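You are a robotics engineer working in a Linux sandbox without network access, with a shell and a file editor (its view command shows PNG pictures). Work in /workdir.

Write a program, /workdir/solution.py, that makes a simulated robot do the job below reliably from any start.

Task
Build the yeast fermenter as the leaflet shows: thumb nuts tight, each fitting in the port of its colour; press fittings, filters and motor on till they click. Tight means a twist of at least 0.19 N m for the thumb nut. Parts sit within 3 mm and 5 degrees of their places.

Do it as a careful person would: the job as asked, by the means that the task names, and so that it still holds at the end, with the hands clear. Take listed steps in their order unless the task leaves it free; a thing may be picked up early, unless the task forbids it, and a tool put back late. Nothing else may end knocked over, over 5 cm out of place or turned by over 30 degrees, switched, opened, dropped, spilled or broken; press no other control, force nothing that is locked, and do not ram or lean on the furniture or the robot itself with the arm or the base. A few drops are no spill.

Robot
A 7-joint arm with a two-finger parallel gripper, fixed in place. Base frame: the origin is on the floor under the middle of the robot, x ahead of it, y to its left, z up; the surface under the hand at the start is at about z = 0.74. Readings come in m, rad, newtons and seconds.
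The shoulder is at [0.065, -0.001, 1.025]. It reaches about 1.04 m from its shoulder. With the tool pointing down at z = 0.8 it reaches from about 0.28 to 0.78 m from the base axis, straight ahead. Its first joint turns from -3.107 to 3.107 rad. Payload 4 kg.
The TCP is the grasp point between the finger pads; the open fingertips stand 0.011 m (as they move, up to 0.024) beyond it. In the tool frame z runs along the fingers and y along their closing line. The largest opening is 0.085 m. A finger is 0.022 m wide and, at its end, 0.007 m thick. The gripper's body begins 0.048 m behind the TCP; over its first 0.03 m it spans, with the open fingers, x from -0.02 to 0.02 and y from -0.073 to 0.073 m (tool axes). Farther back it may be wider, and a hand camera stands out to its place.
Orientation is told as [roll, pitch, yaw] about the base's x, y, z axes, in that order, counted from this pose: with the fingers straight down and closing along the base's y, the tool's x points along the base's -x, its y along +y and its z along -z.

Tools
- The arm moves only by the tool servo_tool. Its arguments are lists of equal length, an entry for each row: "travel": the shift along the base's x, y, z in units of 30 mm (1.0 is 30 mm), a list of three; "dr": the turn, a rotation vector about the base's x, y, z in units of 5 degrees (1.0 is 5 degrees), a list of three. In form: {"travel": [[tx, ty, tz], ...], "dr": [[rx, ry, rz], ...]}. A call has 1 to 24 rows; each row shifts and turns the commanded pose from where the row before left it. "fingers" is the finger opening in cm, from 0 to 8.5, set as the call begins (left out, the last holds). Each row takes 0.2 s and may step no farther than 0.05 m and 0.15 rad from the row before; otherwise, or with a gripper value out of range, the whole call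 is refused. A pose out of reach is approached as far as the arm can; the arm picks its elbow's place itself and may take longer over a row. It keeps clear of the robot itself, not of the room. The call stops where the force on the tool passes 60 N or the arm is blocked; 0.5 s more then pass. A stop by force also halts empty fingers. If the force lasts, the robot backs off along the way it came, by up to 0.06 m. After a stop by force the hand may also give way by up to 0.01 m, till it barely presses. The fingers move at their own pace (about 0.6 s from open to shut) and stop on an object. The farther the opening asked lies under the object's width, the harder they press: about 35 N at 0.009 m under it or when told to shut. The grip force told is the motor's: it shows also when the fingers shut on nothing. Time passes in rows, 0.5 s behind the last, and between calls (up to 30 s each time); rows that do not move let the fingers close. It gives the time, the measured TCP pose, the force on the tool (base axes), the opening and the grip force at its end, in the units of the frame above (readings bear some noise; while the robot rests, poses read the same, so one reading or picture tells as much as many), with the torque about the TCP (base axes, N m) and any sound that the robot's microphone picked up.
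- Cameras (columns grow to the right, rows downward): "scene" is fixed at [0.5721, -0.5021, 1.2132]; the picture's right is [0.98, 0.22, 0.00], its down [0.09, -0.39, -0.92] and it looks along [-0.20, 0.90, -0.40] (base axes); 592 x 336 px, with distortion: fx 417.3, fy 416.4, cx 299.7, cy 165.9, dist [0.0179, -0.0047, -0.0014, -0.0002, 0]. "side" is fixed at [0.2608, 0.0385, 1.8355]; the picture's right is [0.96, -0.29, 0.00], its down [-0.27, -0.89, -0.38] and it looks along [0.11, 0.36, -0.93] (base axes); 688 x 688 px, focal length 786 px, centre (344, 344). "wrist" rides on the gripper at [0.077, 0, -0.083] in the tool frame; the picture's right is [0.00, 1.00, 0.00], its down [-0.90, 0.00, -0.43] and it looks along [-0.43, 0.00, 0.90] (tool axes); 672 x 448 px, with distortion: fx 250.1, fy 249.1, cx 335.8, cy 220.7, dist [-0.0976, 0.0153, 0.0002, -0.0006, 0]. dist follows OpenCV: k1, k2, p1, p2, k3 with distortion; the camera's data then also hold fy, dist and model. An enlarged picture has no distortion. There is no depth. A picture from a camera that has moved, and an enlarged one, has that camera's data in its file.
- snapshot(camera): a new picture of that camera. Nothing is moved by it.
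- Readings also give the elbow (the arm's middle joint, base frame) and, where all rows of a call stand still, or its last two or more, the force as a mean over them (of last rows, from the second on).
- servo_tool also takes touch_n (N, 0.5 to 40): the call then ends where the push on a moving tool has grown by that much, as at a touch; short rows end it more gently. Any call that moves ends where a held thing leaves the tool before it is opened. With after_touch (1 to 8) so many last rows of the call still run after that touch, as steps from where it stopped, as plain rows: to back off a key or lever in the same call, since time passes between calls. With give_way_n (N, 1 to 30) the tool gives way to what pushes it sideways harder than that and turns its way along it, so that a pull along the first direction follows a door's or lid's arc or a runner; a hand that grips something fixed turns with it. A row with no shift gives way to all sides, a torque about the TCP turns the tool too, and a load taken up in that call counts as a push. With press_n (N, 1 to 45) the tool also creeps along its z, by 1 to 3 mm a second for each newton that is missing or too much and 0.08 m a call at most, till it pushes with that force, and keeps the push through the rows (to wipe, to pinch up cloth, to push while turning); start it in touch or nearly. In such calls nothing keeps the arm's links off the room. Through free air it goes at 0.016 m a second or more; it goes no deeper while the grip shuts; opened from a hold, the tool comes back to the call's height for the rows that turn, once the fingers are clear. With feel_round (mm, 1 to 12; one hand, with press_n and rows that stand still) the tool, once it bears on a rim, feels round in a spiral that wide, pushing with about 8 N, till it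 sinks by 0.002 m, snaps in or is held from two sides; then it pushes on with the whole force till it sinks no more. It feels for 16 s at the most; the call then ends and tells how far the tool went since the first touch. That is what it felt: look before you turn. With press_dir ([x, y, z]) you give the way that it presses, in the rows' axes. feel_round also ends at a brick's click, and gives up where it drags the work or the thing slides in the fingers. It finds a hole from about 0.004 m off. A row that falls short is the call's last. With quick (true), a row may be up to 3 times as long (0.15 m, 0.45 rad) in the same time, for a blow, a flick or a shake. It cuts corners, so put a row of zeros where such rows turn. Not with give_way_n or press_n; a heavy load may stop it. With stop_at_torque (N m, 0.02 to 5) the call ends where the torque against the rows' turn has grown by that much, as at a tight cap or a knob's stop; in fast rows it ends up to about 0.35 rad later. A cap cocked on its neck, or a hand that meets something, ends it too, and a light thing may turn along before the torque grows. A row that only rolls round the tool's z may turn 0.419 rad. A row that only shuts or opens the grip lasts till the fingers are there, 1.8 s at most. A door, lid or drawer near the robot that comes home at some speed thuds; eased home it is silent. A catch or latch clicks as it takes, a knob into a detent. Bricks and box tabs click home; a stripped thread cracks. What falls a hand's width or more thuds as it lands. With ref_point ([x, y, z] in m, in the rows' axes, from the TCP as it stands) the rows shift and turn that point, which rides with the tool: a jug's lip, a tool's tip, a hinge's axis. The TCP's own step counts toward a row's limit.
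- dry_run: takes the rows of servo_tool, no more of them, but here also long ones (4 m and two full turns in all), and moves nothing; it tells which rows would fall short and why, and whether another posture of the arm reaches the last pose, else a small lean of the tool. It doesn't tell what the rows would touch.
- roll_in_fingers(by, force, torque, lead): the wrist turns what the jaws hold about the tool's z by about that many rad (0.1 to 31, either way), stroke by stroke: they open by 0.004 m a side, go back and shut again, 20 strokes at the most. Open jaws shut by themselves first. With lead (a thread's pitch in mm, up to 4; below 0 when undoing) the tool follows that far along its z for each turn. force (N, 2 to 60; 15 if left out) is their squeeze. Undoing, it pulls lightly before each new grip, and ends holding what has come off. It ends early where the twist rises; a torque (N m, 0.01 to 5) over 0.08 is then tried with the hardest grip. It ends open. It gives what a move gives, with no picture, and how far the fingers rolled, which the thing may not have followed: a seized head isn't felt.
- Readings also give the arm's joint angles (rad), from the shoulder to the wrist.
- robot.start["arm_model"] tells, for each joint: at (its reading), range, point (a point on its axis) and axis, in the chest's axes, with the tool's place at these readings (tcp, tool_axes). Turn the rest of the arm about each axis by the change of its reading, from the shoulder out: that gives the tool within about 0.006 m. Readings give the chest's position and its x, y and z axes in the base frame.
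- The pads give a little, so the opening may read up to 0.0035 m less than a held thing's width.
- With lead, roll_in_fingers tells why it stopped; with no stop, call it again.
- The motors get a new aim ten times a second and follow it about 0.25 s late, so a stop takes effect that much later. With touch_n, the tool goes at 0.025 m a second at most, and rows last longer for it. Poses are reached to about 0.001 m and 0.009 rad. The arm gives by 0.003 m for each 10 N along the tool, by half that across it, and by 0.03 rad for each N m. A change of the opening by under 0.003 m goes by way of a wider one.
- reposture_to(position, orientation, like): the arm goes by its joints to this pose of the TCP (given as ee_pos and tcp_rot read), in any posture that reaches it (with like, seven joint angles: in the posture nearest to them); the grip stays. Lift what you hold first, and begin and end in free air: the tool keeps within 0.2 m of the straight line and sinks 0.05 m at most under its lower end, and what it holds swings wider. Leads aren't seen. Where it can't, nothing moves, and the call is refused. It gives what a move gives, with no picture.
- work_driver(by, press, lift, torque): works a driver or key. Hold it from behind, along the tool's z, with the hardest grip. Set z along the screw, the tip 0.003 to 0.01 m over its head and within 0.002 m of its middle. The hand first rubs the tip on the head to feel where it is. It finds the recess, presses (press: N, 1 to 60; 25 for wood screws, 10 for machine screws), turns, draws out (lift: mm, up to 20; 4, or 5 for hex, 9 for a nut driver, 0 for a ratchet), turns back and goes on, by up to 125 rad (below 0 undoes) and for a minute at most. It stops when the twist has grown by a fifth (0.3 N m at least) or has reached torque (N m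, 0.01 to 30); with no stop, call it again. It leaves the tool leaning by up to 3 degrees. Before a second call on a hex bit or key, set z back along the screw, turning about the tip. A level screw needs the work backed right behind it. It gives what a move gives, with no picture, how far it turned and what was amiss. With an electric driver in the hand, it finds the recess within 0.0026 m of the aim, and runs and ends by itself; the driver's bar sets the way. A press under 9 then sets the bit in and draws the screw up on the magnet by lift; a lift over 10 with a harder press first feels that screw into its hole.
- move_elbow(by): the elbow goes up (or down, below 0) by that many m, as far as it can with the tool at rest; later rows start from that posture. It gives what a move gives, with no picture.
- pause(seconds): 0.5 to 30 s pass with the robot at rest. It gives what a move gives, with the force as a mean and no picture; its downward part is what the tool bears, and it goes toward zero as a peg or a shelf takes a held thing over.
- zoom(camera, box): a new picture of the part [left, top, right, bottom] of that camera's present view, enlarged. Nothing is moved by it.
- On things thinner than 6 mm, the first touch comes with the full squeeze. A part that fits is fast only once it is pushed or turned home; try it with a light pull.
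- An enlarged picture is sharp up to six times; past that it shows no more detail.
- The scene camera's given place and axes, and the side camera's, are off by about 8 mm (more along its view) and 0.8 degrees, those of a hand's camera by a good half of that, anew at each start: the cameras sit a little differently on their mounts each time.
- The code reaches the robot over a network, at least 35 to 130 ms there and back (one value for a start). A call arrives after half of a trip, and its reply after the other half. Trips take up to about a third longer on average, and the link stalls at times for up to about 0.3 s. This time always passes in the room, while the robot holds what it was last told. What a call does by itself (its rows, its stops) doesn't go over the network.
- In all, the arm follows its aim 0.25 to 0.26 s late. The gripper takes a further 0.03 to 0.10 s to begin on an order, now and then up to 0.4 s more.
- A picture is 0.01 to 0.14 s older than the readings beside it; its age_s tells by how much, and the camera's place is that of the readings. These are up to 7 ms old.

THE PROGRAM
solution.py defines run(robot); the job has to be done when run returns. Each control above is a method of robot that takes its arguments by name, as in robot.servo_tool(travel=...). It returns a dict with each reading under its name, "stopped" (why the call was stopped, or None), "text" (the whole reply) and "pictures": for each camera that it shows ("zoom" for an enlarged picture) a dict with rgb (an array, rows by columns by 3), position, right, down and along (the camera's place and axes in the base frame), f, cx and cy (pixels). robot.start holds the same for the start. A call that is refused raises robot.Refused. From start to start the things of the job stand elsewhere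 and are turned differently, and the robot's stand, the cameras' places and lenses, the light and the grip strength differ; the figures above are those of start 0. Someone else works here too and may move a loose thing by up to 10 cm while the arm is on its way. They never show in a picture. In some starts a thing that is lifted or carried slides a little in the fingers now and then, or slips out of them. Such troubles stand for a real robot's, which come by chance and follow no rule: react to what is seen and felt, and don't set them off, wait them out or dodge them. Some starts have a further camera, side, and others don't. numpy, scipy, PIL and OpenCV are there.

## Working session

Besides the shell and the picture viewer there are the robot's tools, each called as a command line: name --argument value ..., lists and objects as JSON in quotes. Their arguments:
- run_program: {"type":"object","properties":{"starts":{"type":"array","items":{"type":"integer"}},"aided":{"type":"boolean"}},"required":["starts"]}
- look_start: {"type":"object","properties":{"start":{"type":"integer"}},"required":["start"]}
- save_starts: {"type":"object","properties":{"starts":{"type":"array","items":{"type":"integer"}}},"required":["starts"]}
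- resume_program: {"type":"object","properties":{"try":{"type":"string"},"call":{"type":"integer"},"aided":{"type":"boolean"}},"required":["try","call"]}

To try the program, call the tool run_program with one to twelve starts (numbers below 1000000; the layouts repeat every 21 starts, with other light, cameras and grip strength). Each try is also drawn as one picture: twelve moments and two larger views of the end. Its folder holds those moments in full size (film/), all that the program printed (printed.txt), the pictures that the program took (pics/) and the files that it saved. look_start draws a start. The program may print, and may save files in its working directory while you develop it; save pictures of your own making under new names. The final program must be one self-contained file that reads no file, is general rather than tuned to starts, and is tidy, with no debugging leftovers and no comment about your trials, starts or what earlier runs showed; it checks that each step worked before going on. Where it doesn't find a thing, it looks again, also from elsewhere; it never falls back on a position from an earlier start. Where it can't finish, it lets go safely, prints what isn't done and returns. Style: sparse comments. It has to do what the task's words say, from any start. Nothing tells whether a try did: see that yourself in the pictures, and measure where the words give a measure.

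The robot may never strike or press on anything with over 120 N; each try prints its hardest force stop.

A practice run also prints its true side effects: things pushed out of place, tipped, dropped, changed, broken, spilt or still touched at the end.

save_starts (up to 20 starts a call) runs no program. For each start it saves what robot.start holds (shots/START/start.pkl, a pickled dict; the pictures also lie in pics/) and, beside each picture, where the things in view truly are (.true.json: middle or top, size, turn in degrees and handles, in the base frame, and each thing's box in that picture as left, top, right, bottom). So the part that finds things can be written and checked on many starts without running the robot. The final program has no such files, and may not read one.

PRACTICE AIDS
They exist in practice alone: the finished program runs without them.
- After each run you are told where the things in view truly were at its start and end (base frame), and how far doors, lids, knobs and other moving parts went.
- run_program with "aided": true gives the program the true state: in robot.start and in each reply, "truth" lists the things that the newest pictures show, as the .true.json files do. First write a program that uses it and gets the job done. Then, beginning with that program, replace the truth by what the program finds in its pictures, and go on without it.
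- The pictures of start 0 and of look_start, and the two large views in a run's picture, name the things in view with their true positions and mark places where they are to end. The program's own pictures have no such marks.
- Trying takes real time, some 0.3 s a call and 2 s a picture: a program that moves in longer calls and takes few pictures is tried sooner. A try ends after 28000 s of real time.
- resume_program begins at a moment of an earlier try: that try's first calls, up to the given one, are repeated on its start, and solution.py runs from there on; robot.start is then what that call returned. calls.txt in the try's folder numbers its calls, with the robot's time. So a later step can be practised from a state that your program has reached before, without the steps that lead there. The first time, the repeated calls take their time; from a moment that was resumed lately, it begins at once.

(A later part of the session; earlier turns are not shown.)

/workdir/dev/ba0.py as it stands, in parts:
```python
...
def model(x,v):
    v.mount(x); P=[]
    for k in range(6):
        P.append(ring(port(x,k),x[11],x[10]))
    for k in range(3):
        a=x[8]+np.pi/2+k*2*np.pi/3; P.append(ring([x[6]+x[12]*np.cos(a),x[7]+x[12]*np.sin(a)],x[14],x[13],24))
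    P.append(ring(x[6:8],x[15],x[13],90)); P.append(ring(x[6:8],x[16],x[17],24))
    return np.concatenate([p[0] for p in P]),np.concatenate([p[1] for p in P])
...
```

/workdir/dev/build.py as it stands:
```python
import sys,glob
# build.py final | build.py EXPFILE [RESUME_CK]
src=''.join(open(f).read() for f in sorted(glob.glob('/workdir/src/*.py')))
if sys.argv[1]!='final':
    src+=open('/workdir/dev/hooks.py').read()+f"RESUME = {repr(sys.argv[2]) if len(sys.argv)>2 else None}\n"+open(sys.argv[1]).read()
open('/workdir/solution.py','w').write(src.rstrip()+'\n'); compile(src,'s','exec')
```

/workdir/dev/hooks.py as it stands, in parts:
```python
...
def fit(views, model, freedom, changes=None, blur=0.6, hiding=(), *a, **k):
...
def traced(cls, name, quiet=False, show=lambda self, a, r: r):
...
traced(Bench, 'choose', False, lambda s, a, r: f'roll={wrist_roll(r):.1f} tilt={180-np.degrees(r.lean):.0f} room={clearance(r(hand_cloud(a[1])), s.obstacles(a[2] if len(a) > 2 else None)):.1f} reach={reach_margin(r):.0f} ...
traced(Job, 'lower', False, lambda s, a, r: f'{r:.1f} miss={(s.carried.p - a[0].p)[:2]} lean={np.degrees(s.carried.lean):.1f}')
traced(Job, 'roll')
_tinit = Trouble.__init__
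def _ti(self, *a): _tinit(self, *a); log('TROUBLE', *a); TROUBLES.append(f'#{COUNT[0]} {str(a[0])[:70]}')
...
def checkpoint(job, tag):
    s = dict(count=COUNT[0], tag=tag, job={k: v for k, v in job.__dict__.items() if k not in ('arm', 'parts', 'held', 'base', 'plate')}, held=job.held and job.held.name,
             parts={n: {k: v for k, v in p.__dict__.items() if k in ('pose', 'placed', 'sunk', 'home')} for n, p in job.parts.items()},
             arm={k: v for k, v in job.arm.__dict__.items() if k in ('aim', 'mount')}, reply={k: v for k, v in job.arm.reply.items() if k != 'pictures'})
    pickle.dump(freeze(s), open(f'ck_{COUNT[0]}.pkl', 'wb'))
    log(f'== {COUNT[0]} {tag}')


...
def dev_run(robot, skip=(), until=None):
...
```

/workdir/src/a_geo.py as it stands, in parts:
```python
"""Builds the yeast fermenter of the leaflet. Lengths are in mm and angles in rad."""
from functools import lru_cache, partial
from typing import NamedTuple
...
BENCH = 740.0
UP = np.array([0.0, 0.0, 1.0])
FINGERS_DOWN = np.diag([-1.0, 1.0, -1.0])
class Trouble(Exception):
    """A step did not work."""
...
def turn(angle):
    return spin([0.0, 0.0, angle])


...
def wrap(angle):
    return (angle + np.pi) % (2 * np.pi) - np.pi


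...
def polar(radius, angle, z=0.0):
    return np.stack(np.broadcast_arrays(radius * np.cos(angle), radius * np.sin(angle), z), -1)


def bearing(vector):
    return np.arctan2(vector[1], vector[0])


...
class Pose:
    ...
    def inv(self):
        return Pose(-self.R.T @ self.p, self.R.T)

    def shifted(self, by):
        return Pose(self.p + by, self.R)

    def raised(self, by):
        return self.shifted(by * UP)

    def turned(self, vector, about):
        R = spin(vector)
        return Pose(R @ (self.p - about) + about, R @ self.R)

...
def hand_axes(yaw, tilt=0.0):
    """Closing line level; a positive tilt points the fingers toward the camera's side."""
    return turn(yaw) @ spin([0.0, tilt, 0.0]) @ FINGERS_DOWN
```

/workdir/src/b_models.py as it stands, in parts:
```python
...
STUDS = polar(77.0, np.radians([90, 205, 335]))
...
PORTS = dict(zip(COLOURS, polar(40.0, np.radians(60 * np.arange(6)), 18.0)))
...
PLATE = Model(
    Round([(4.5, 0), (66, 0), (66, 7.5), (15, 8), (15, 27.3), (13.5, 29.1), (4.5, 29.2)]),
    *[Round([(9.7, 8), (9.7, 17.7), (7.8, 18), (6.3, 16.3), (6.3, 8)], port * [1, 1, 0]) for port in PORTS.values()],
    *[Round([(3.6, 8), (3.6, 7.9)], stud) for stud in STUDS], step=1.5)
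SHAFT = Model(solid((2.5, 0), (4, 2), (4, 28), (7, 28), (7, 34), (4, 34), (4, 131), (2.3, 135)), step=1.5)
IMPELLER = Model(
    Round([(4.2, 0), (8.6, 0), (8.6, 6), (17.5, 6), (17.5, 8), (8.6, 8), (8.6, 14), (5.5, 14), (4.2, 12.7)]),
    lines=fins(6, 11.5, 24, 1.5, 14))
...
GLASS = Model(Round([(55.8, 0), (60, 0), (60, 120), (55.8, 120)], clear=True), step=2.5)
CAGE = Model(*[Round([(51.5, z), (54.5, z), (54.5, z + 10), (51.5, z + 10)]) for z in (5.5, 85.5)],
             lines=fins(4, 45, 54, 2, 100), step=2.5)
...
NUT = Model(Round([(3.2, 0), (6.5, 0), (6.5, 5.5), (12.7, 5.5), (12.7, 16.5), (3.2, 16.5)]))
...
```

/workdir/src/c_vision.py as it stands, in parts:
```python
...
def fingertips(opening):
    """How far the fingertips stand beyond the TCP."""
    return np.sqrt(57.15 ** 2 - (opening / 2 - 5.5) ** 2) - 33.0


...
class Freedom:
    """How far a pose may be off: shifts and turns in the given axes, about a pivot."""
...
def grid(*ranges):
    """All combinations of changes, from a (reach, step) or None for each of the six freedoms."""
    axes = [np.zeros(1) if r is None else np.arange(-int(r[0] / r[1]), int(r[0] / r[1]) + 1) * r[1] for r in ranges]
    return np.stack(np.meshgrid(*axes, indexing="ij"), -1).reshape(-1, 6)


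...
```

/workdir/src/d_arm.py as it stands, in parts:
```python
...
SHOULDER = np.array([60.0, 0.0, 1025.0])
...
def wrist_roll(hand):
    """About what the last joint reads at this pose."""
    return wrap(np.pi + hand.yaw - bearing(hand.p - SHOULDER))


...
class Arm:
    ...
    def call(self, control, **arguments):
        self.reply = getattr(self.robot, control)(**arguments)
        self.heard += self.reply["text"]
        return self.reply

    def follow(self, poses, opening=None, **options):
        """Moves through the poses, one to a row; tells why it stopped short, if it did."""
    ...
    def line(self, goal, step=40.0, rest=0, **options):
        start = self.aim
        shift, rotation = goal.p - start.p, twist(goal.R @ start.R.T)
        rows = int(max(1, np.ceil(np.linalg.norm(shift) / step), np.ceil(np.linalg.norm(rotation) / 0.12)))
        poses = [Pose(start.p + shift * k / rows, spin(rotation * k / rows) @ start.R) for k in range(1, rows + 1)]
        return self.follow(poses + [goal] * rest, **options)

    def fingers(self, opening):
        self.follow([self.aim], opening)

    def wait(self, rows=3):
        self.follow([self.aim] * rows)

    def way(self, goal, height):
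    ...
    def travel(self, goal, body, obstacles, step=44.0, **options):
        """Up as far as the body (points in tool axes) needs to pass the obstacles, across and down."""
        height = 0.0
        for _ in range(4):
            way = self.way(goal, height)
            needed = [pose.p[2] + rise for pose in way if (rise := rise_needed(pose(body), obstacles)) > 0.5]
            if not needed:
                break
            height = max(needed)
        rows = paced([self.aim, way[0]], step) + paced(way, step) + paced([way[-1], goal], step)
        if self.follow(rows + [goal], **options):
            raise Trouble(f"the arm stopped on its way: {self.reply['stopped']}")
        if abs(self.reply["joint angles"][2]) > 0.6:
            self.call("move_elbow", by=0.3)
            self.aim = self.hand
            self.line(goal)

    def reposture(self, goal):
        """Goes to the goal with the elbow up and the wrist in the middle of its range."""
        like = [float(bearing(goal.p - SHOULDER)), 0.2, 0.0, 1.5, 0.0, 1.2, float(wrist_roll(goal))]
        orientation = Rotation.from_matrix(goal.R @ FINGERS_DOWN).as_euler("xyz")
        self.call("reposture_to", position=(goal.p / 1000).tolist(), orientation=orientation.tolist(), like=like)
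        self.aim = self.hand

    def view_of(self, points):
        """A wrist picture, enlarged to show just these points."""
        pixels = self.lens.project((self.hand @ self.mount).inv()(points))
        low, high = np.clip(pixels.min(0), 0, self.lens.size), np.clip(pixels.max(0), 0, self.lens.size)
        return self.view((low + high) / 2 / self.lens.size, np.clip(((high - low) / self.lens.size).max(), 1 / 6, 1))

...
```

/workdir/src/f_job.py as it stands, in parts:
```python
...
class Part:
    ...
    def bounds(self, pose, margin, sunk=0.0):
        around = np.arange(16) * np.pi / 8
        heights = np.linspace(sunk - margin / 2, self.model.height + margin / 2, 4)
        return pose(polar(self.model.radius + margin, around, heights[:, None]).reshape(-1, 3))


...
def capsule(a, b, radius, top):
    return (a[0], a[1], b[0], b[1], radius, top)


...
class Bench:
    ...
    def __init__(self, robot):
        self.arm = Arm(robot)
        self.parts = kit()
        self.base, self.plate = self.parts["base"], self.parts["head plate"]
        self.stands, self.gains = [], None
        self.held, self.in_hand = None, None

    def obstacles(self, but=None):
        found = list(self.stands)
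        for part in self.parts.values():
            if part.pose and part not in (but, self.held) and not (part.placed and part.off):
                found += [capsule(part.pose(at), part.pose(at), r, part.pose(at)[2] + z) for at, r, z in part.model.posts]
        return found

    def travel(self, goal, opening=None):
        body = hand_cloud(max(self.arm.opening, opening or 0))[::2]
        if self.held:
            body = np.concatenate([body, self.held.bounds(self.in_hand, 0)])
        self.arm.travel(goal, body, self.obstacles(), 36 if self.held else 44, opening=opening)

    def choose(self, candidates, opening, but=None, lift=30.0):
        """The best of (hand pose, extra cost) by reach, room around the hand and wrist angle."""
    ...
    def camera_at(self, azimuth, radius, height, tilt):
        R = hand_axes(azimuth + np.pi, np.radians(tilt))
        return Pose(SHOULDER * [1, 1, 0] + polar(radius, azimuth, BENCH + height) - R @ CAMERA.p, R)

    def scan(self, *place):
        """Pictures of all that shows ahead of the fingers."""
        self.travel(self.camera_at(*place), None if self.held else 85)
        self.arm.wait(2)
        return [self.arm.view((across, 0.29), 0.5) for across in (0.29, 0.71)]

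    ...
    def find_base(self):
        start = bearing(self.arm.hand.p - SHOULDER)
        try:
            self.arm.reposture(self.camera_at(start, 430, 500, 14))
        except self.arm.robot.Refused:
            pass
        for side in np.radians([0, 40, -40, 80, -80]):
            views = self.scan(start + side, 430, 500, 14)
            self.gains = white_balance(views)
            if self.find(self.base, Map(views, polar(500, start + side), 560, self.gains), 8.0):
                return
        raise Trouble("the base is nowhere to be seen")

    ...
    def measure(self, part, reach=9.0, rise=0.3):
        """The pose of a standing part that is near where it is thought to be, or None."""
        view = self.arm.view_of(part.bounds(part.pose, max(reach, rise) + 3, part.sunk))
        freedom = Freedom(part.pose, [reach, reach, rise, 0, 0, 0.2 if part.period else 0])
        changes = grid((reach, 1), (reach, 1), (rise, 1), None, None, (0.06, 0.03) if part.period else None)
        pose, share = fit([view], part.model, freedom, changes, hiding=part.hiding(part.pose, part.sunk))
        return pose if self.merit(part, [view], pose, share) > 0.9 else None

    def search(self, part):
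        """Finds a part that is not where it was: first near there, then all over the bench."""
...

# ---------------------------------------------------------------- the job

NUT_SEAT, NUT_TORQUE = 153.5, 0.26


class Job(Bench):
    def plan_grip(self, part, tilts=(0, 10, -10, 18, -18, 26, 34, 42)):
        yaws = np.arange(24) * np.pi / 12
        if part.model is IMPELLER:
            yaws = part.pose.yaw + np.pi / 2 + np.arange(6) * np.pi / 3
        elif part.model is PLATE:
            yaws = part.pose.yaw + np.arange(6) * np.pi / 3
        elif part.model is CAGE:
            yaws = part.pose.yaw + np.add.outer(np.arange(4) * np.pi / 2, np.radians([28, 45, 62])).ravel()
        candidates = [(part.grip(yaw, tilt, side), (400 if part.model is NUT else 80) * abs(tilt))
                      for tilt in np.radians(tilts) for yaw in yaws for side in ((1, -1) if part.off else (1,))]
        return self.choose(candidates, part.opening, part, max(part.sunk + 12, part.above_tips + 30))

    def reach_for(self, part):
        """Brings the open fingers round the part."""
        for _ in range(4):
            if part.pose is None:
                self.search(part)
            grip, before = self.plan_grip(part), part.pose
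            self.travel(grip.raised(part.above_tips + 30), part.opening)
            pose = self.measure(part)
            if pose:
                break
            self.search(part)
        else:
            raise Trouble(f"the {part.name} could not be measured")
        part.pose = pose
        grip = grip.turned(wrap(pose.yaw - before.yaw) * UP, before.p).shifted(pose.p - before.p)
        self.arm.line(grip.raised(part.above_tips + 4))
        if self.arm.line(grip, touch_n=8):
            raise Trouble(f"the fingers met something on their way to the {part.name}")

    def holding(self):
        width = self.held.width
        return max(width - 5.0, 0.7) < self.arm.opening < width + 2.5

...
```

```bash
cd /workdir && cp -r src /tmp/src_backup1 && python3 - <<'E'
import re
p='src/f_job.py'; s=open(p).read()
head=s[:s.index('# ---------------------------------------------------------------- the job')]
job='''# ---------------------------------------------------------------- the job

NUT_SEAT, NUT_TORQUE = 153.5, 0.26
ROUND_ABOUT = np.concatenate([np.zeros((2, 3)), polar(1.2, np.radians([0, 120, 240])), polar(2.0, np.radians([60, 180, 300]))])


class Job(Bench):
    def plan_grip(self, part, tilts=(0, 5, -5, 10, -10, 18, -18, 26, 34, 42)):
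        yaws = np.arange(24) * np.pi / 12
        if part.model is IMPELLER:
            yaws = part.pose.yaw + np.pi / 2 + np.arange(6) * np.pi / 3
        elif part.model is PLATE:
            yaws = part.pose.yaw + np.arange(6) * np.pi / 3
        elif part.model is CAGE:
            yaws = part.pose.yaw + np.add.outer(np.arange(4) * np.pi / 2, np.radians([28, 45, 62])).ravel()
        candidates = [(part.grip(yaw, tilt, side), (200 if part.model is NUT else 80) * abs(tilt))
                      for tilt in np.radians(tilts) for yaw in yaws for side in ((1, -1) if part.off else (1,))]
        return self.choose(candidates, part.opening, part, max(part.sunk + 12, part.above_tips + 30))

    def reach_for(self, part):
        """Brings the open fingers round the part."""
        for _ in range(4):
            if part.pose is None:
                self.search(part)
            grip, before = self.plan_grip(part), part.pose
            self.travel(grip.raised(part.above_tips + 30), part.opening)
            pose = self.measure(part)
            if pose:
                break
            self.search(part)
        else:
            raise Trouble(f"the {part.name} could not be measured")
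        part.pose = pose
        grip = grip.turned(wrap(pose.yaw - before.yaw) * UP, before.p).shifted(pose.p - before.p)
        self.arm.settle_at(grip.raised(part.above_tips + 4), 1.2)
        if self.arm.descend(part.above_tips + 4, 8):
            raise Trouble(f"the fingers met something on their way to the {part.name}")

    def holding(self):
        width = self.held.width
        return max(width - 5.0, 0.7) < self.arm.opening < width + 2.5

    def check_hold(self):
        if not self.holding():
            raise Trouble(f"the {self.held.name} has left the fingers")

    def pick(self, part):
        arm = self.arm
        self.reach_for(part)
        arm.fingers(0)
        self.held, self.in_hand = part, arm.hand.inv() @ part.pose
        self.in_hand.p[1] = np.sign(self.in_hand.p[1]) * part.off
        if not self.holding():
            self.held = None
            arm.fingers(part.opening)
            raise Trouble(f"the fingers missed the {part.name}")
        if arm.line(arm.aim.raised(part.sunk + 15), step=20):
            raise Trouble(f"the {part.name} could not be lifted")
        self.check_hold()

    @property
    def carried(self):
        return self.arm.hand @ self.in_hand

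    def measure_held(self):
        self.check_hold()
        part, view = self.held, self.arm.view_of(self.held.bounds(self.carried, 9))
        pose, closing = view.hand @ self.in_hand, view.hand.R[:, 1]
        axes = np.column_stack([np.cross(closing, UP), closing, UP])
        pivot = view.hand([0, 0, fingertips(part.width) - part.pad])
        freedom = Freedom(pose, [0.5, 0.4, 4, 0.03 if part.off else 0.004, 0.03, 0.05 if part.period or part.off else 0], axes, pivot)
        found, share = fit([view], part.model, freedom, grid((2, 1), None, (10, 1), None, (0.1, 0.02), None))
        if share < 0.7 * part.trust:
            raise Trouble(f"the {part.name} is not in the fingers as it should be")
        self.in_hand = view.hand.inv() @ found

    def hand_for(self, pose):
        return pose @ self.in_hand.inv()

    def bring(self, seat, clear, stop=0.0):
        """Holds the part `clear` over its seat; gives the seat, turned as suits the hand."""
        part = self.held
        step = part.period if part.model in (PLATE, CAGE) else np.pi / 12
        seats = [seat @ Pose([0, 0, stop], turn(yaw)) for yaw in np.arange(0, 2 * np.pi - 0.01, step)]
        hand = self.choose([(self.hand_for(s), 0) for s in seats], part.opening, lift=clear - stop)
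        seat = (hand @ self.in_hand).raised(-stop)
        self.travel(self.hand_for(seat.raised(clear)))
        self.measure_held()
        return seat if part.period else Pose(seat.p, seat.R @ turn(wrap(self.carried.yaw - seat.yaw)))

    def height_over(self, seat):
        return self.carried.p[2] - seat.p[2]

    def insert(self, seat, gate, to, enough):
        """Lowers the part toward `to`, through a narrow place at `gate`, till it is under `enough` or clicks.

        All are heights over the seat. Where the part is stopped, it is measured anew and tried a little to the side.
        """
        part, arm = self.held, self.arm
        arm.heard = ""
        for offset in ROUND_ABOUT:
            arm.settle_at(self.hand_for(seat.shifted(offset).raised(gate + 3)), 0.6)
            self.check_hold()
            arm.descend(self.height_over(seat) - to, 5 if part.off else 10)
            self.check_hold()
            if self.height_over(seat) < enough or "snap" in arm.heard:
                return
            arm.line(arm.aim.raised(gate + 8 - self.height_over(seat)), step=20, rest=3)
            self.measure_held()
        raise Trouble(f"the {part.name} does not go down")

    def let_go(self, seat, sunk=0.0):
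        part = self.held
        self.arm.fingers(part.opening)
        self.held, part.pose, part.sunk, part.placed = None, seat, sunk, True
        self.arm.line(self.arm.aim.raised(part.above_tips + 30), step=25, rest=3)

    def check_seated(self, part, tolerance=2.5):
        seat, pose = part.pose, self.measure(part, 3.0, 6.0)
        if pose is None:
            raise Trouble(f"the {part.name} is not seen in its place")
        part.pose = pose
        if pose.p[2] - seat.p[2] > tolerance:
            raise Trouble(f"the {part.name} sits too high")

    def stack(self, part, guide, height, gate, stop):
        """Sets the part over the guide's middle; the fingers can follow it down to `stop` over its seat."""
        seat = Pose([*self.parts[guide].pose.p[:2], BENCH + height], self.base.pose.R)
        seat = self.bring(seat, STACK_TOP + 14 - height, stop)
        self.insert(seat, gate, stop or -4, stop + 2.5)
        self.let_go(seat)
        self.check_seated(part)

    def start_nut(self, part, stud):
        """Sets the nut on its stud and turns it till it holds against a light pull."""
        arm = self.arm
        seat = self.bring(self.base.pose @ Pose(stud + NUT_SEAT * UP), 22)
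        self.insert(seat, 8, 2, 8)
        start, middle = arm.aim, self.carried.p
        arm.follow([start.turned(-angle * UP, middle).raised(-1) for angle in np.arange(1, 17) * 0.13], stop_at_torque=0.1)
        if not arm.follow([arm.aim.raised(k) for k in np.arange(1, 11) / 2], touch_n=3):
            raise Trouble(f"{part.name} does not take the thread")
        self.let_go(seat.raised(5.5))
        self.check_seated(part)

    def screw(self, part, by):
        """Turns a nut down its stud; gives how far it went before it came tight, or None."""
        arm, rolled = self.arm, 0.0
        grip = self.plan_grip(part, (0,))
        self.travel(grip.raised(part.above_tips + 10), part.opening)
        arm.settle_at(grip.raised(part.above_tips + 4), 0.8)
        if arm.descend(part.above_tips + 4, 8):
            raise Trouble(f"the fingers met something on their way to {part.name}")
        tight = False
        while rolled < by - 1 and not tight:
            reply = arm.call("roll_in_fingers", by=min(by - rolled, 31.0), force=15, torque=NUT_TORQUE, lead=1.0)
            arm.aim = arm.hand
            rolled += max(abs(reply["fingers rolled"]), 0.2)
            tight = "torque asked" in (reply["stopped"] or "")
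        self.held = part
        self.let_go(Pose([*part.pose.p[:2], max(part.pose.p[2] - rolled / (2 * np.pi), BENCH + NUT_SEAT)]))
        self.check_seated(part)
        return rolled if tight else None

    def tighten_nuts(self):
        """Runs all nuts down, then tightens them in turn till none moves any more."""
        nuts, firm = [part for part in self.parts.values() if part.model is NUT], 0
        for nut in nuts[::-1]:
            self.screw(nut, 28)
        for nut in nuts * 4:
            rolled = self.screw(nut, 15)
            firm = 0 if rolled is None else firm + 1 if rolled < 1.5 else 1
            if firm == 3:
                return
        raise Trouble("the nuts do not come tight")

    def press_on(self, part, seat, gate, sunk):
        arm = self.arm
        seat = self.bring(seat, gate + 14)
        self.insert(seat, gate, -4, 6)
        for force in (12, 20, 26):
            if "snap" not in arm.heard:
                arm.follow([arm.aim] * 4, press_n=force, press_dir=[0, 0, -1])
        if "snap" not in arm.heard:
            raise Trouble(f"the {part.name} does not click")
        self.let_go(seat, sunk)
        self.check_seated(part)

    def recover(self, part):
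        """Draws the hand back after a step that failed."""
        arm = self.arm
        if self.held and not self.holding():
            self.held = None
        arm.line(arm.aim.raised(50), step=20)

    def install(self, name, step, *where):
        part = self.parts[name]
        for attempts_left in range(4, -1, -1):
            try:
                if self.held is not part:
                    self.pick(part)
                return step(part, *where)
            except Trouble:
                if not attempts_left:
                    raise
                self.recover(part)

    def measure_plate(self):
        plate, views = self.plate, []
        for roll in (-0.9, 0.9):
            R = hand_axes(bearing(plate.pose.p - SHOULDER) + np.pi + roll)
            self.travel(Pose(plate.pose.p + 100 * UP, R), 60)
            views.append(self.arm.view_of(plate.bounds(plate.pose, 6)))
        nuts = [(part.model, part.pose) for part in self.parts.values() if part.model is NUT]
        pose, share = fit(views, PLATE, Freedom(plate.pose, [1, 1, 1, 0.01, 0.01, 0.02]), hiding=nuts)
        if share > plate.trust:
            plate.pose = pose

    def fitting(self, name, colour, stem):
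        self.install(name, self.press_on, self.plate.pose @ Pose(PORTS[colour] - stem * UP), stem, stem)

    def filter_on(self, name, fitting):
        below = self.parts[fitting]
        self.install(name, self.press_on, below.pose @ Pose((below.model.height - 10) * UP), 10, 0)

    def steps(self):
        yield "finding the parts", self.take_stock
        for name, *where in (("shaft", "base", 29.5, 28, 0), ("lower impeller", "base", 63.5, 101, 38),
                             ("spacer", "base", 77.5, 87, 23), ("upper impeller", "base", 105.5, 59, 0),
                             ("glass", "base", 22.3, 8, 0), ("cage", "glass", 30, 112, 28),
                             ("gasket", "glass", 133.3, 9, 0), ("head plate", "base", 145, 19.5, 0)):
            yield name, partial(self.install, name, self.stack, *where)
        for number, stud in enumerate(STUDS, 1):
            yield f"nut {number}", partial(self.install, f"nut {number}", self.start_nut, stud)
        yield "tightening the nuts", self.tighten_nuts
        yield "measuring the head plate", self.measure_plate
        for name, colour, stem in (("yellow probe", "yellow", 100), ("green probe", "green", 100), ("red probe", "red", 100),
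                                   ("plug", "white", 22), ("condenser", "orange", 22), ("sparger", "blue", 110)):
            yield name, partial(self.fitting, name, colour, stem)
        for name, fitting in (("orange filter", "condenser"), ("blue filter", "sparger")):
            yield name, partial(self.filter_on, name, fitting)
        yield "motor", lambda: self.install("motor", self.press_on, self.plate.pose @ Pose(15.2 * UP), 14, 0)


def run(robot):
    job = Job(robot)
    steps = list(job.steps())
    for done, (_, step) in enumerate(steps):
        try:
            step()
        except Trouble as trouble:
            print(f"Stopped: {trouble}. Not done: {', '.join(name for name, _ in steps[done:])}.")
            break
    else:
        print("The fermenter is built.")


'''
job=job.replace('NUT_SEAT, NUT_TORQUE = 153.5, 0.26','STACK_TOP, NUT_SEAT, NUT_TORQUE = 164.5, 153.5, 0.26')
job=job.replace('seat = self.bring(seat, STACK_TOP + 14 - height, stop)','seat = self.bring(seat, max(gate, 30) + 14 if part.model is SHAFT else STACK_TOP + 14 - height, stop)')
head=head.replace('''            self.arm.wait(2)
''','').replace('''        self.arm.wait(2)
''','')
head=head.replace('''        self.arm.travel(goal, body, self.obstacles(), 36 if self.held else 44, opening=opening)
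''','''        # Loose things are passed at a height that also clears them if they have been moved.
        loose = [capsule(part.pose.p, part.pose.p, part.model.radius + 100, part.pose.p[2] + part.model.height)
                 for part in self.parts.values() if part.pose and not (part.placed or part.sunk or part in (self.held, self.base))]
        self.arm.travel(goal, body, self.obstacles() + loose, 36 if self.held else 44, opening=opening)
''')
head=head.replace('''        try:
            self.arm.reposture(self.camera_at(start, 430, 500, 14))
        except self.arm.robot.Refused:
            pass
        for side in np.radians([0, 40, -40, 80, -80]):
            views = self.scan(start + side, 430, 500, 14)
''','''        self.arm.reposture([self.camera_at(start + side, radius, 490, 8) for side in (0, 0.2, -0.2) for radius in (500, 540)])
        for side in np.radians([0, 40, -40, 80, -80]):
            views = self.scan(start + side, 500, 490, 8)
''')
open(p,'w').write(head+job)

p='src/d_arm.py'; s=open(p).read()
s=s.replace('''        self.reply = getattr(self.robot, control)(**arguments)
''','''        try:
            self.reply = getattr(self.robot, control)(**arguments)
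        except self.robot.Refused as refusal:
            raise Trouble(f"{control} was refused: {refusal}") from None
''')
s=s.replace('''    def wait(self, rows=3):
        self.follow([self.aim] * rows)
''','''    def settle_at(self, goal, tolerance):
        """Goes to the goal and takes out what the arm misses it by, sideways."""
        if self.aim.p[2] - goal.p[2] > 25:
            self.descend(self.aim.p[2] - goal.p[2] - 15, 8)
        self.line(goal, 20, rest=2)
        for _ in range(4):
            miss = (goal.p - self.hand.p) * [1, 1, 0]
            if abs(miss).max() < tolerance:
                break
            self.line(self.aim.shifted(miss), rest=2)

    def descend(self, depth, touch):
        """Straight down, slowly at both ends, till the hand touches; tells if it did."""
        slow = np.arange(0.0, 12.0, 2.0)
        depths = np.unique(np.clip(np.concatenate([slow + 2, np.arange(12, depth - 10, 30), depth - slow]), 0, depth))
        return self.follow([self.aim.raised(-d) for d in depths], touch_n=touch)
''')
s=s.replace("if self.follow(rows + [goal], **options):","if self.follow(rows + [goal] * 3, **options):")
s=s.replace('''            self.line(goal)

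''','''            self.line(goal, rest=3)

''')
a=s.index('    def reposture'); b=s.index('    def view_of')
s=s[:a]+'''    def reposture(self, goals):
        """Goes to the first goal that it can, with the elbow up and the wrist in the middle of its range."""
        for goal in goals:
            like = [float(bearing(goal.p - SHOULDER)), 0.3, 0.0, 1.4, 0.0, 1.3, float(wrist_roll(goal))]
            orientation = Rotation.from_matrix(goal.R @ FINGERS_DOWN).as_euler("xyz")
            with suppress(Trouble):
                self.call("reposture_to", position=(goal.p / 1000).tolist(), orientation=orientation.tolist(), like=like)
                self.aim = self.hand
                return

'''+s[b:]
open(p,'w').write(s)
p='src/a_geo.py'; s=open(p).read()
s=s.replace('from functools','from contextlib import suppress\nfrom functools')
open(p,'w').write(s)
p='dev/hooks.py'; s=open(p).read()
a=s.index("traced(Job, 'lower'"); b=s.index('_tinit =')
s=s[:a]+'''traced(Job, 'insert', False, lambda s, a, r: f'{s.height_over(a[0]):.1f} miss={(s.carried.p - a[0].p)[:2]} lean={np.degrees(s.carried.lean):.1f}')
traced(Job, 'screw')
_ho = Job.height_over
'''+s[b:]
open(p,'w').write(s)
E
cat > dev/exp8.py <<'E'
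def run(robot):
    dev_run(robot)
E
ls runs/015_start2/ck_*; grep "^==" runs/015_start2/log.txt; python3 dev/build.py dev/exp8.py; sed -n 190,245p runs/015_start2/log.txt | cut -c1-200 | tail -12
```

```text
runs/015_start2/ck_133.pkl
runs/015_start2/ck_175.pkl
runs/015_start2/ck_225.pkl
runs/015_start2/ck_265.pkl
runs/015_start2/ck_304.pkl
== 133 cage
== 175 gasket
== 225 head plate
== 265 nut 1
== 304 end
 choose roll=-0.0 tilt=2 room=7.3 reach=53
  #296 t=544/1119 servo7  p=[505.4, 448.9, 929.7] F=[2.2, 4.1, -16.7] T=[0.11, -0.04, 0.03] w=24.0/32 j3,7=-0.2,-0.1  
  fit@297 measure_held NUT 0.70 at=[505.88 449.62 901.65] d=[-0.29 -0.03 -0.09] r=[-0.    2.35 -0.01] err=[-0.24  0.5   0.9 ] ttilt=1
  #298 t=546/1126 servo2  p=[507.1, 450.6, 928.5] F=[4.3, 4.0, -17.2] T=[0.09, -0.15, 0.0] w=24.0/32 j3,7=-0.2,-0.1  
  #299 t=547/1130 servo1 {'touch_n': 5} p=[507.2, 450.6, 928.3] F=[4.2, 3.2, -14.3] T=[-0.19, 0.06, -0.01] w=24.0/32 j3,7=-0.2,-0.1  
 lower 6.7 miss=[0.31 0.44] lean=0.1
  #300 t=553/1153 servo2 {'press_n': 6, 'press_dir': [0, 0, -1], 'feel_round': 3} p=[506.6, 450.1, 928.2] F=[-0.39, -0.59, 3.59] T=[0.04, -0.02, -0.05] w=24.0/32 j3,7=-0.2,-0.1 stopped in row 2: it sa
FELT [0.5  0.81 6.67]
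  fit@301 measure_held NUT 0.74 at=[507.35 451.18 899.96] d=[ 0.09  0.02 -0.21] r=[ 0.01 -1.1   0.01] err=[0.24 1.05 1.21] ttilt=0
  #302 t=555/1158 servo1 {'fingers': 4.15} p=[506.7, 450.1, 928.5] F=[-0.27, -0.31, -0.23] T=[0.0, -0.01, 0.02] w=41.2/0 j3,7=-0.2,-0.1  
  #303 t=556/1159 servo3  p=[505.6, 449.4, 969.8] F=[-0.6, 0.3, 0.2] T=[0.01, 0.03, -0.01] w=41.2/0 j3,7=-0.2,-0.1  
  fit@304 measure NUT 0.72 at=[507.27 451.24 900.84] d=[0.34 0.82 7.34] r=[0. 0. 0.] err=[0.27 1.24 2.09] ttilt=0
```

```bash
cd /workdir && sed -n 197,233p runs/015_start2/log.txt | cut -c1-215
```

```text
TEST nut 1 1 0
 choose roll=-0.0 tilt=0 room=7.8 reach=61
  #272 t=494/915 servo17  p=[507.1, 450.4, 944.5] F=[-0.7, 0.5, -0.5] T=[0.0, -0.01, -0.02] w=25.0/32 j3,7=-0.2,-0.1  
  fit@273 measure_held NUT 0.76 at=[508.08 451.72 916.11] d=[-0.09 -0.09  0.1 ] r=[-0.   0.8 -0. ] err=[-0.01 -0.38  0.36] ttilt=0
  #274 t=495/919 servo2  p=[507.1, 449.8, 933.5] F=[0.9, 0.1, -0.5] T=[-0.02, -0.03, -0.04] w=25.0/32 j3,7=-0.2,-0.1  
  #275 t=497/924 servo1 {'touch_n': 5} p=[506.5, 449.8, 927.4] F=[-0.5, -0.4, 0.8] T=[0.02, 0.0, -0.02] w=24.5/32 j3,7=-0.2,-0.1 stopped in row 1: the force on the tool changed by as much as was asked; the commanded
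 lower 5.5 miss=[-0.72  0.38] lean=0.1
  #276 t=514/995 servo2 {'press_n': 6, 'press_dir': [0, 0, -1], 'feel_round': 3} p=[506.4, 449.8, 927.0] F=[-0.13, -0.56, 5.28] T=[-0.11, 0.02, -0.02] w=24.0/32 j3,7=-0.2,-0.1  ['the tool went since the first touch:
FELT [0.38 0.4  5.09]
  fit@277 measure_held NUT 0.73 at=[507.22 450.86 899.58] d=[ 0.03 -0.04  0.99] r=[-0.01 -0.18  0.  ] err=[0.19 0.84 0.83] ttilt=0
  #278 t=515/1001 servo1  p=[506.5, 449.9, 927.0] F=[-6.0, -2.7, -2.4] T=[0.02, -0.08, -0.01] w=24.0/32 j3,7=-0.2,-0.1  
TEST nut 1 1.6 2
 choose roll=-0.0 tilt=1 room=6.7 reach=58
  #279 t=517/1011 servo7  p=[506.8, 450.1, 927.1] F=[-3.7, -0.6, -15.0] T=[-0.15, 0.04, 0.05] w=24.0/32 j3,7=-0.2,-0.1  
  fit@280 measure_held NUT 0.74 at=[507.24 450.91 899.57] d=[-0.19  0.05 -0.09] r=[ 0.01  1.45 -0.01] err=[0.23 0.86 0.82] ttilt=0
  #281 t=519/1017 servo2  p=[507.0, 450.2, 927.2] F=[-2.3, -1.9, -16.4] T=[-0.03, -0.08, -0.05] w=24.0/32 j3,7=-0.2,-0.1  
  #282 t=520/1021 servo2  p=[507.1, 450.1, 927.1] F=[-2.1, -3.9, -15.4] T=[-0.06, -0.01, 0.03] w=24.0/32 j3,7=-0.2,-0.1  
  #283 t=521/1025 servo2  p=[507.0, 450.2, 927.2] F=[0.9, -3.1, -15.6] T=[-0.12, -0.01, 0.04] w=24.0/32 j3,7=-0.2,-0.1  
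  #284 t=522/1029 servo2  p=[507.0, 450.2, 927.2] F=[0.3, -5.9, -14.8] T=[-0.11, -0.01, 0.06] w=24.0/32 j3,7=-0.2,-0.1  
  #285 t=523/1033 servo1 {'touch_n': 5} p=[507.0, 450.2, 927.1] F=[-1.3, -8.7, -13.7] T=[-0.19, 0.17, 0.0] w=24.0/32 j3,7=-0.2,-0.1  
 lower 6.1 miss=[ 0.98 -1.09] lean=0.3
  #286 t=529/1057 servo2 {'press_n': 6, 'press_dir': [0, 0, -1], 'feel_round': 3} p=[506.1, 449.4, 927.2] F=[-1.06, -4.78, 3.61] T=[0.05, 0.03, 0.05] w=24.0/31 j3,7=-0.2,-0.1 stopped in row 2: it sank and bears agai
FELT [0.57 0.62 6.23]
  fit@287 measure_held NUT 0.67 at=[507.43 451.04 899.83] d=[0.06 0.02 0.1 ] r=[ 0.01 -1.5   0.01] err=[0.29 0.88 1.08] ttilt=0
  #288 t=530/1062 servo1  p=[506.1, 449.4, 927.3] F=[-0.1, 1.0, -14.6] T=[0.12, -0.07, 0.03] w=24.0/32 j3,7=-0.2,-0.1  
TEST nut 1 2.4 4
 choose roll=-0.0 tilt=1 room=6.4 reach=61
  #289 t=533/1070 servo7  p=[504.4, 447.6, 930.2] F=[2.9, 4.3, -17.2] T=[0.11, -0.04, -0.02] w=24.0/32 j3,7=-0.2,-0.1  
  fit@290 measure_held NUT 0.69 at=[505.08 448.48 902.51] d=[-0.19  0.02 -0.26] r=[-0.01  2.19 -0.01] err=[-0.04  0.36  0.76] ttilt=1
  #291 t=534/1076 servo2  p=[505.1, 448.2, 929.9] F=[3.6, 3.8, -17.4] T=[0.1, -0.1, -0.02] w=24.0/32 j3,7=-0.2,-0.1  
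  #292 t=535/1081 servo1 {'touch_n': 5} p=[505.8, 449.0, 929.0] F=[2.7, 3.1, -16.1] T=[-0.07, 0.08, 0.02] w=24.0/32 j3,7=-0.2,-0.1  
 lower 7.8 miss=[0.92 1.05] lean=0.6
  #293 t=541/1103 servo2 {'press_n': 6, 'press_dir': [0, 0, -1], 'feel_round': 3} p=[506.4, 449.7, 927.9] F=[0.74, 0.25, 4.03] T=[0.03, 0.01, 0.03] w=24.0/32 j3,7=-0.2,-0.1 stopped in row 2: it sank and bears again,
FELT [0.47 0.43 6.73]
  fit@294 measure_held NUT 0.71 at=[507.4  450.9  899.98] d=[-0.02 -0.01 -0.26] r=[-0.01 -1.19  0.  ] err=[0.31 0.81 1.22] ttilt=0
  #295 t=542/1110 servo1  p=[506.4, 449.7, 927.9] F=[1.8, 2.0, -15.1] T=[0.11, -0.09, 0.05] w=24.0/32 j3,7=-0.2,-0.1  
TEST nut 1 0 0
```

```bash
cd /workdir && python3 - <<'E'
p='src/f_job.py'; s=open(p).read()
def rep(a,b):
    global s
    assert s.count(a)==1,(s.count(a),a)
    s=s.replace(a,b)
rep('''    def insert(self, seat, gate, to, enough):
        """Lowers the part toward `to`, through a narrow place at `gate`, till it is under `enough` or clicks.

        All are heights over the seat. Where the part is stopped, it is measured anew and tried a little to the side.
        """''','''    def insert(self, seat, gate, to, arrived):
        """Lowers the part toward `to`, through a narrow place at `gate`; both are heights over the seat.

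        Where the part is stopped before it has arrived, it is measured anew and tried a little to the side.
        """''')
rep('''            if self.height_over(seat) < enough or "snap" in arm.heard:
''','''            if arrived():
''')
rep('''        seat, pose = part.pose, self.measure(part, 3.0, 6.0)
        if pose is None:
            raise Trouble(f"the {part.name} is not seen in its place")
        part.pose = pose
        if pose.p[2] - seat.p[2] > tolerance:
            raise Trouble(f"the {part.name} sits too high")
''','''        pose = self.measure(part, 3.0, 7.0)
        if pose is None:
            raise Trouble(f"the {part.name} is not seen in its place")
        if pose.p[2] - part.pose.p[2] > 4:
            part.pose = pose
            raise Trouble(f"the {part.name} sits too high")
''')
rep('def check_seated(self, part, tolerance=2.5):','def check_seated(self, part):')
rep('''        self.insert(seat, gate, stop or -4, stop + 2.5)
        self.let_go(seat)
        self.check_seated(part)
''','''        self.insert(seat, gate, stop or -4, lambda: self.height_over(seat) < stop + 2.5)
        self.let_go(seat)
        self.check_seated(part)
        if part.model in (GLASS, CAGE):
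            self.glass.pose = self.measure(self.glass, 3.0) or self.glass.pose
''')
rep('''        self.base, self.plate = self.parts["base"], self.parts["head plate"]''','''        self.base, self.glass, self.plate = (self.parts[name] for name in ("base", "glass", "head plate"))''')
a=s.index('    def start_nut'); b=s.index('    def screw')
s=s[:a]+'''    def resists_pull(self):
        return self.arm.follow([self.arm.aim.raised(k / 2) for k in range(1, 13)], touch_n=3)

    def start_nut(self, part, stud):
        seat = self.bring(self.base.pose @ Pose(stud + NUT_SEAT * UP), 22)
        self.insert(seat, 8, 0, self.resists_pull)
        self.let_go(seat.raised(5.5))
        self.check_seated(part)

'''+s[b:]
rep('self.insert(seat, gate, -4, 6)','self.insert(seat, gate, -4, lambda: "snap" in arm.heard or self.height_over(seat) < 6)')
open(p,'w').write(s)
p='dev/hooks.py'; s=open(p).read()
rep("'held', 'base', 'plate')","'held', 'base', 'plate', 'glass')")
open(p,'w').write(s)
E
cat > dev/exp9.py <<'E'
def run(robot):
    dev_run(robot, until='nut 3')
E
python3 dev/build.py dev/exp9.py
```

```text
(no output)
```

run_program --starts '[6]' --aided true

```text
start 6: the program ran to its end; ended at 477 s after 247 calls; force stops 0; side effects: none; picture: runs/016_start6/film.png
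truly, at the start (base frame, m): stirrer shaft middle [0.43, 0.286, 0.811], turned -47.0 degrees; impeller middle [0.305, 0.266, 0.755], turned -54.0 degrees; impeller middle [0.351, 0.201, 0.755], turned -54.0 degrees; spacer sleeve middle [0.386, 0.152, 0.762], turned -54.0 degrees; glass cylinder middle [0.222, 0.641, 0.8], turned 55.0 degrees; baffle cage middle [0.14, 0.766, 0.79], turned 43.0 degrees; rim gasket middle [-0.016, 0.609, 0.746], turned 135.0 degrees; head plate middle [0.119, 0.503, 0.754], turned -39.0 degrees; thumb nut middle [0.092, 0.359, 0.748], turned -86.0 degrees; thumb nut middle [0.231, 0.318, 0.748], turned 151.0 degrees; thumb nut middle [0.193, 0.368, 0.748], turned 83.0 degrees; acidity probe middle [0.632, 0.392, 0.829], turned -76.0 degrees; oxygen probe middle [0.644, 0.343, 0.829], turned -76.0 degrees; temperature probe middle [0.656, 0.295, 0.829], turned -76.0 degrees; sparger tube middle [0.669, 0.246, 0.829], turned -76.0 degrees; condenser middle [0.467, 0.245, 0.792], turned -47.0 degrees
truly, at the end (base frame, m): stirrer shaft middle [0.347, 0.431, 0.837], turned -32.0 degrees; impeller middle [0.346, 0.431, 0.853], turned 0.0 degrees; impeller middle [0.347, 0.431, 0.811], turned -104.0 degrees; spacer sleeve middle [0.347, 0.432, 0.832], turned 45.0 degrees; glass cylinder middle [0.347, 0.432, 0.822], turned 25.0 degrees; baffle cage middle [0.131, 0.756, 0.79], turned 39.0 degrees; rim gasket middle [-0.016, 0.609, 0.746], turned 135.0 degrees; head plate middle [0.119, 0.503, 0.754], turned -39.0 degrees; thumb nut middle [0.092, 0.359, 0.748], turned -86.0 degrees; thumb nut middle [0.231, 0.318, 0.748], turned 151.0 degrees; thumb nut middle [0.193, 0.368, 0.748], turned 83.0 degrees; acidity probe middle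 [0.632, 0.392, 0.829], turned -76.0 degrees; oxygen probe middle [0.644, 0.343, 0.829], turned -76.0 degrees; temperature probe middle [0.656, 0.295, 0.829], turned -76.0 degrees; sparger tube middle [0.669, 0.246, 0.829], turned -76.0 degrees; condenser middle [0.467, 0.245, 0.792], turned -47.0 degrees
GAVE UP at cage 920s cpu 72 ['#1 reposture_to was refused: it found no way there; nothing moved', '#151 the upper impeller does not go down', '#214 the fingers missed the cage', '#222 the fingers missed the cage', '#231 the fingers missed the cage']
```

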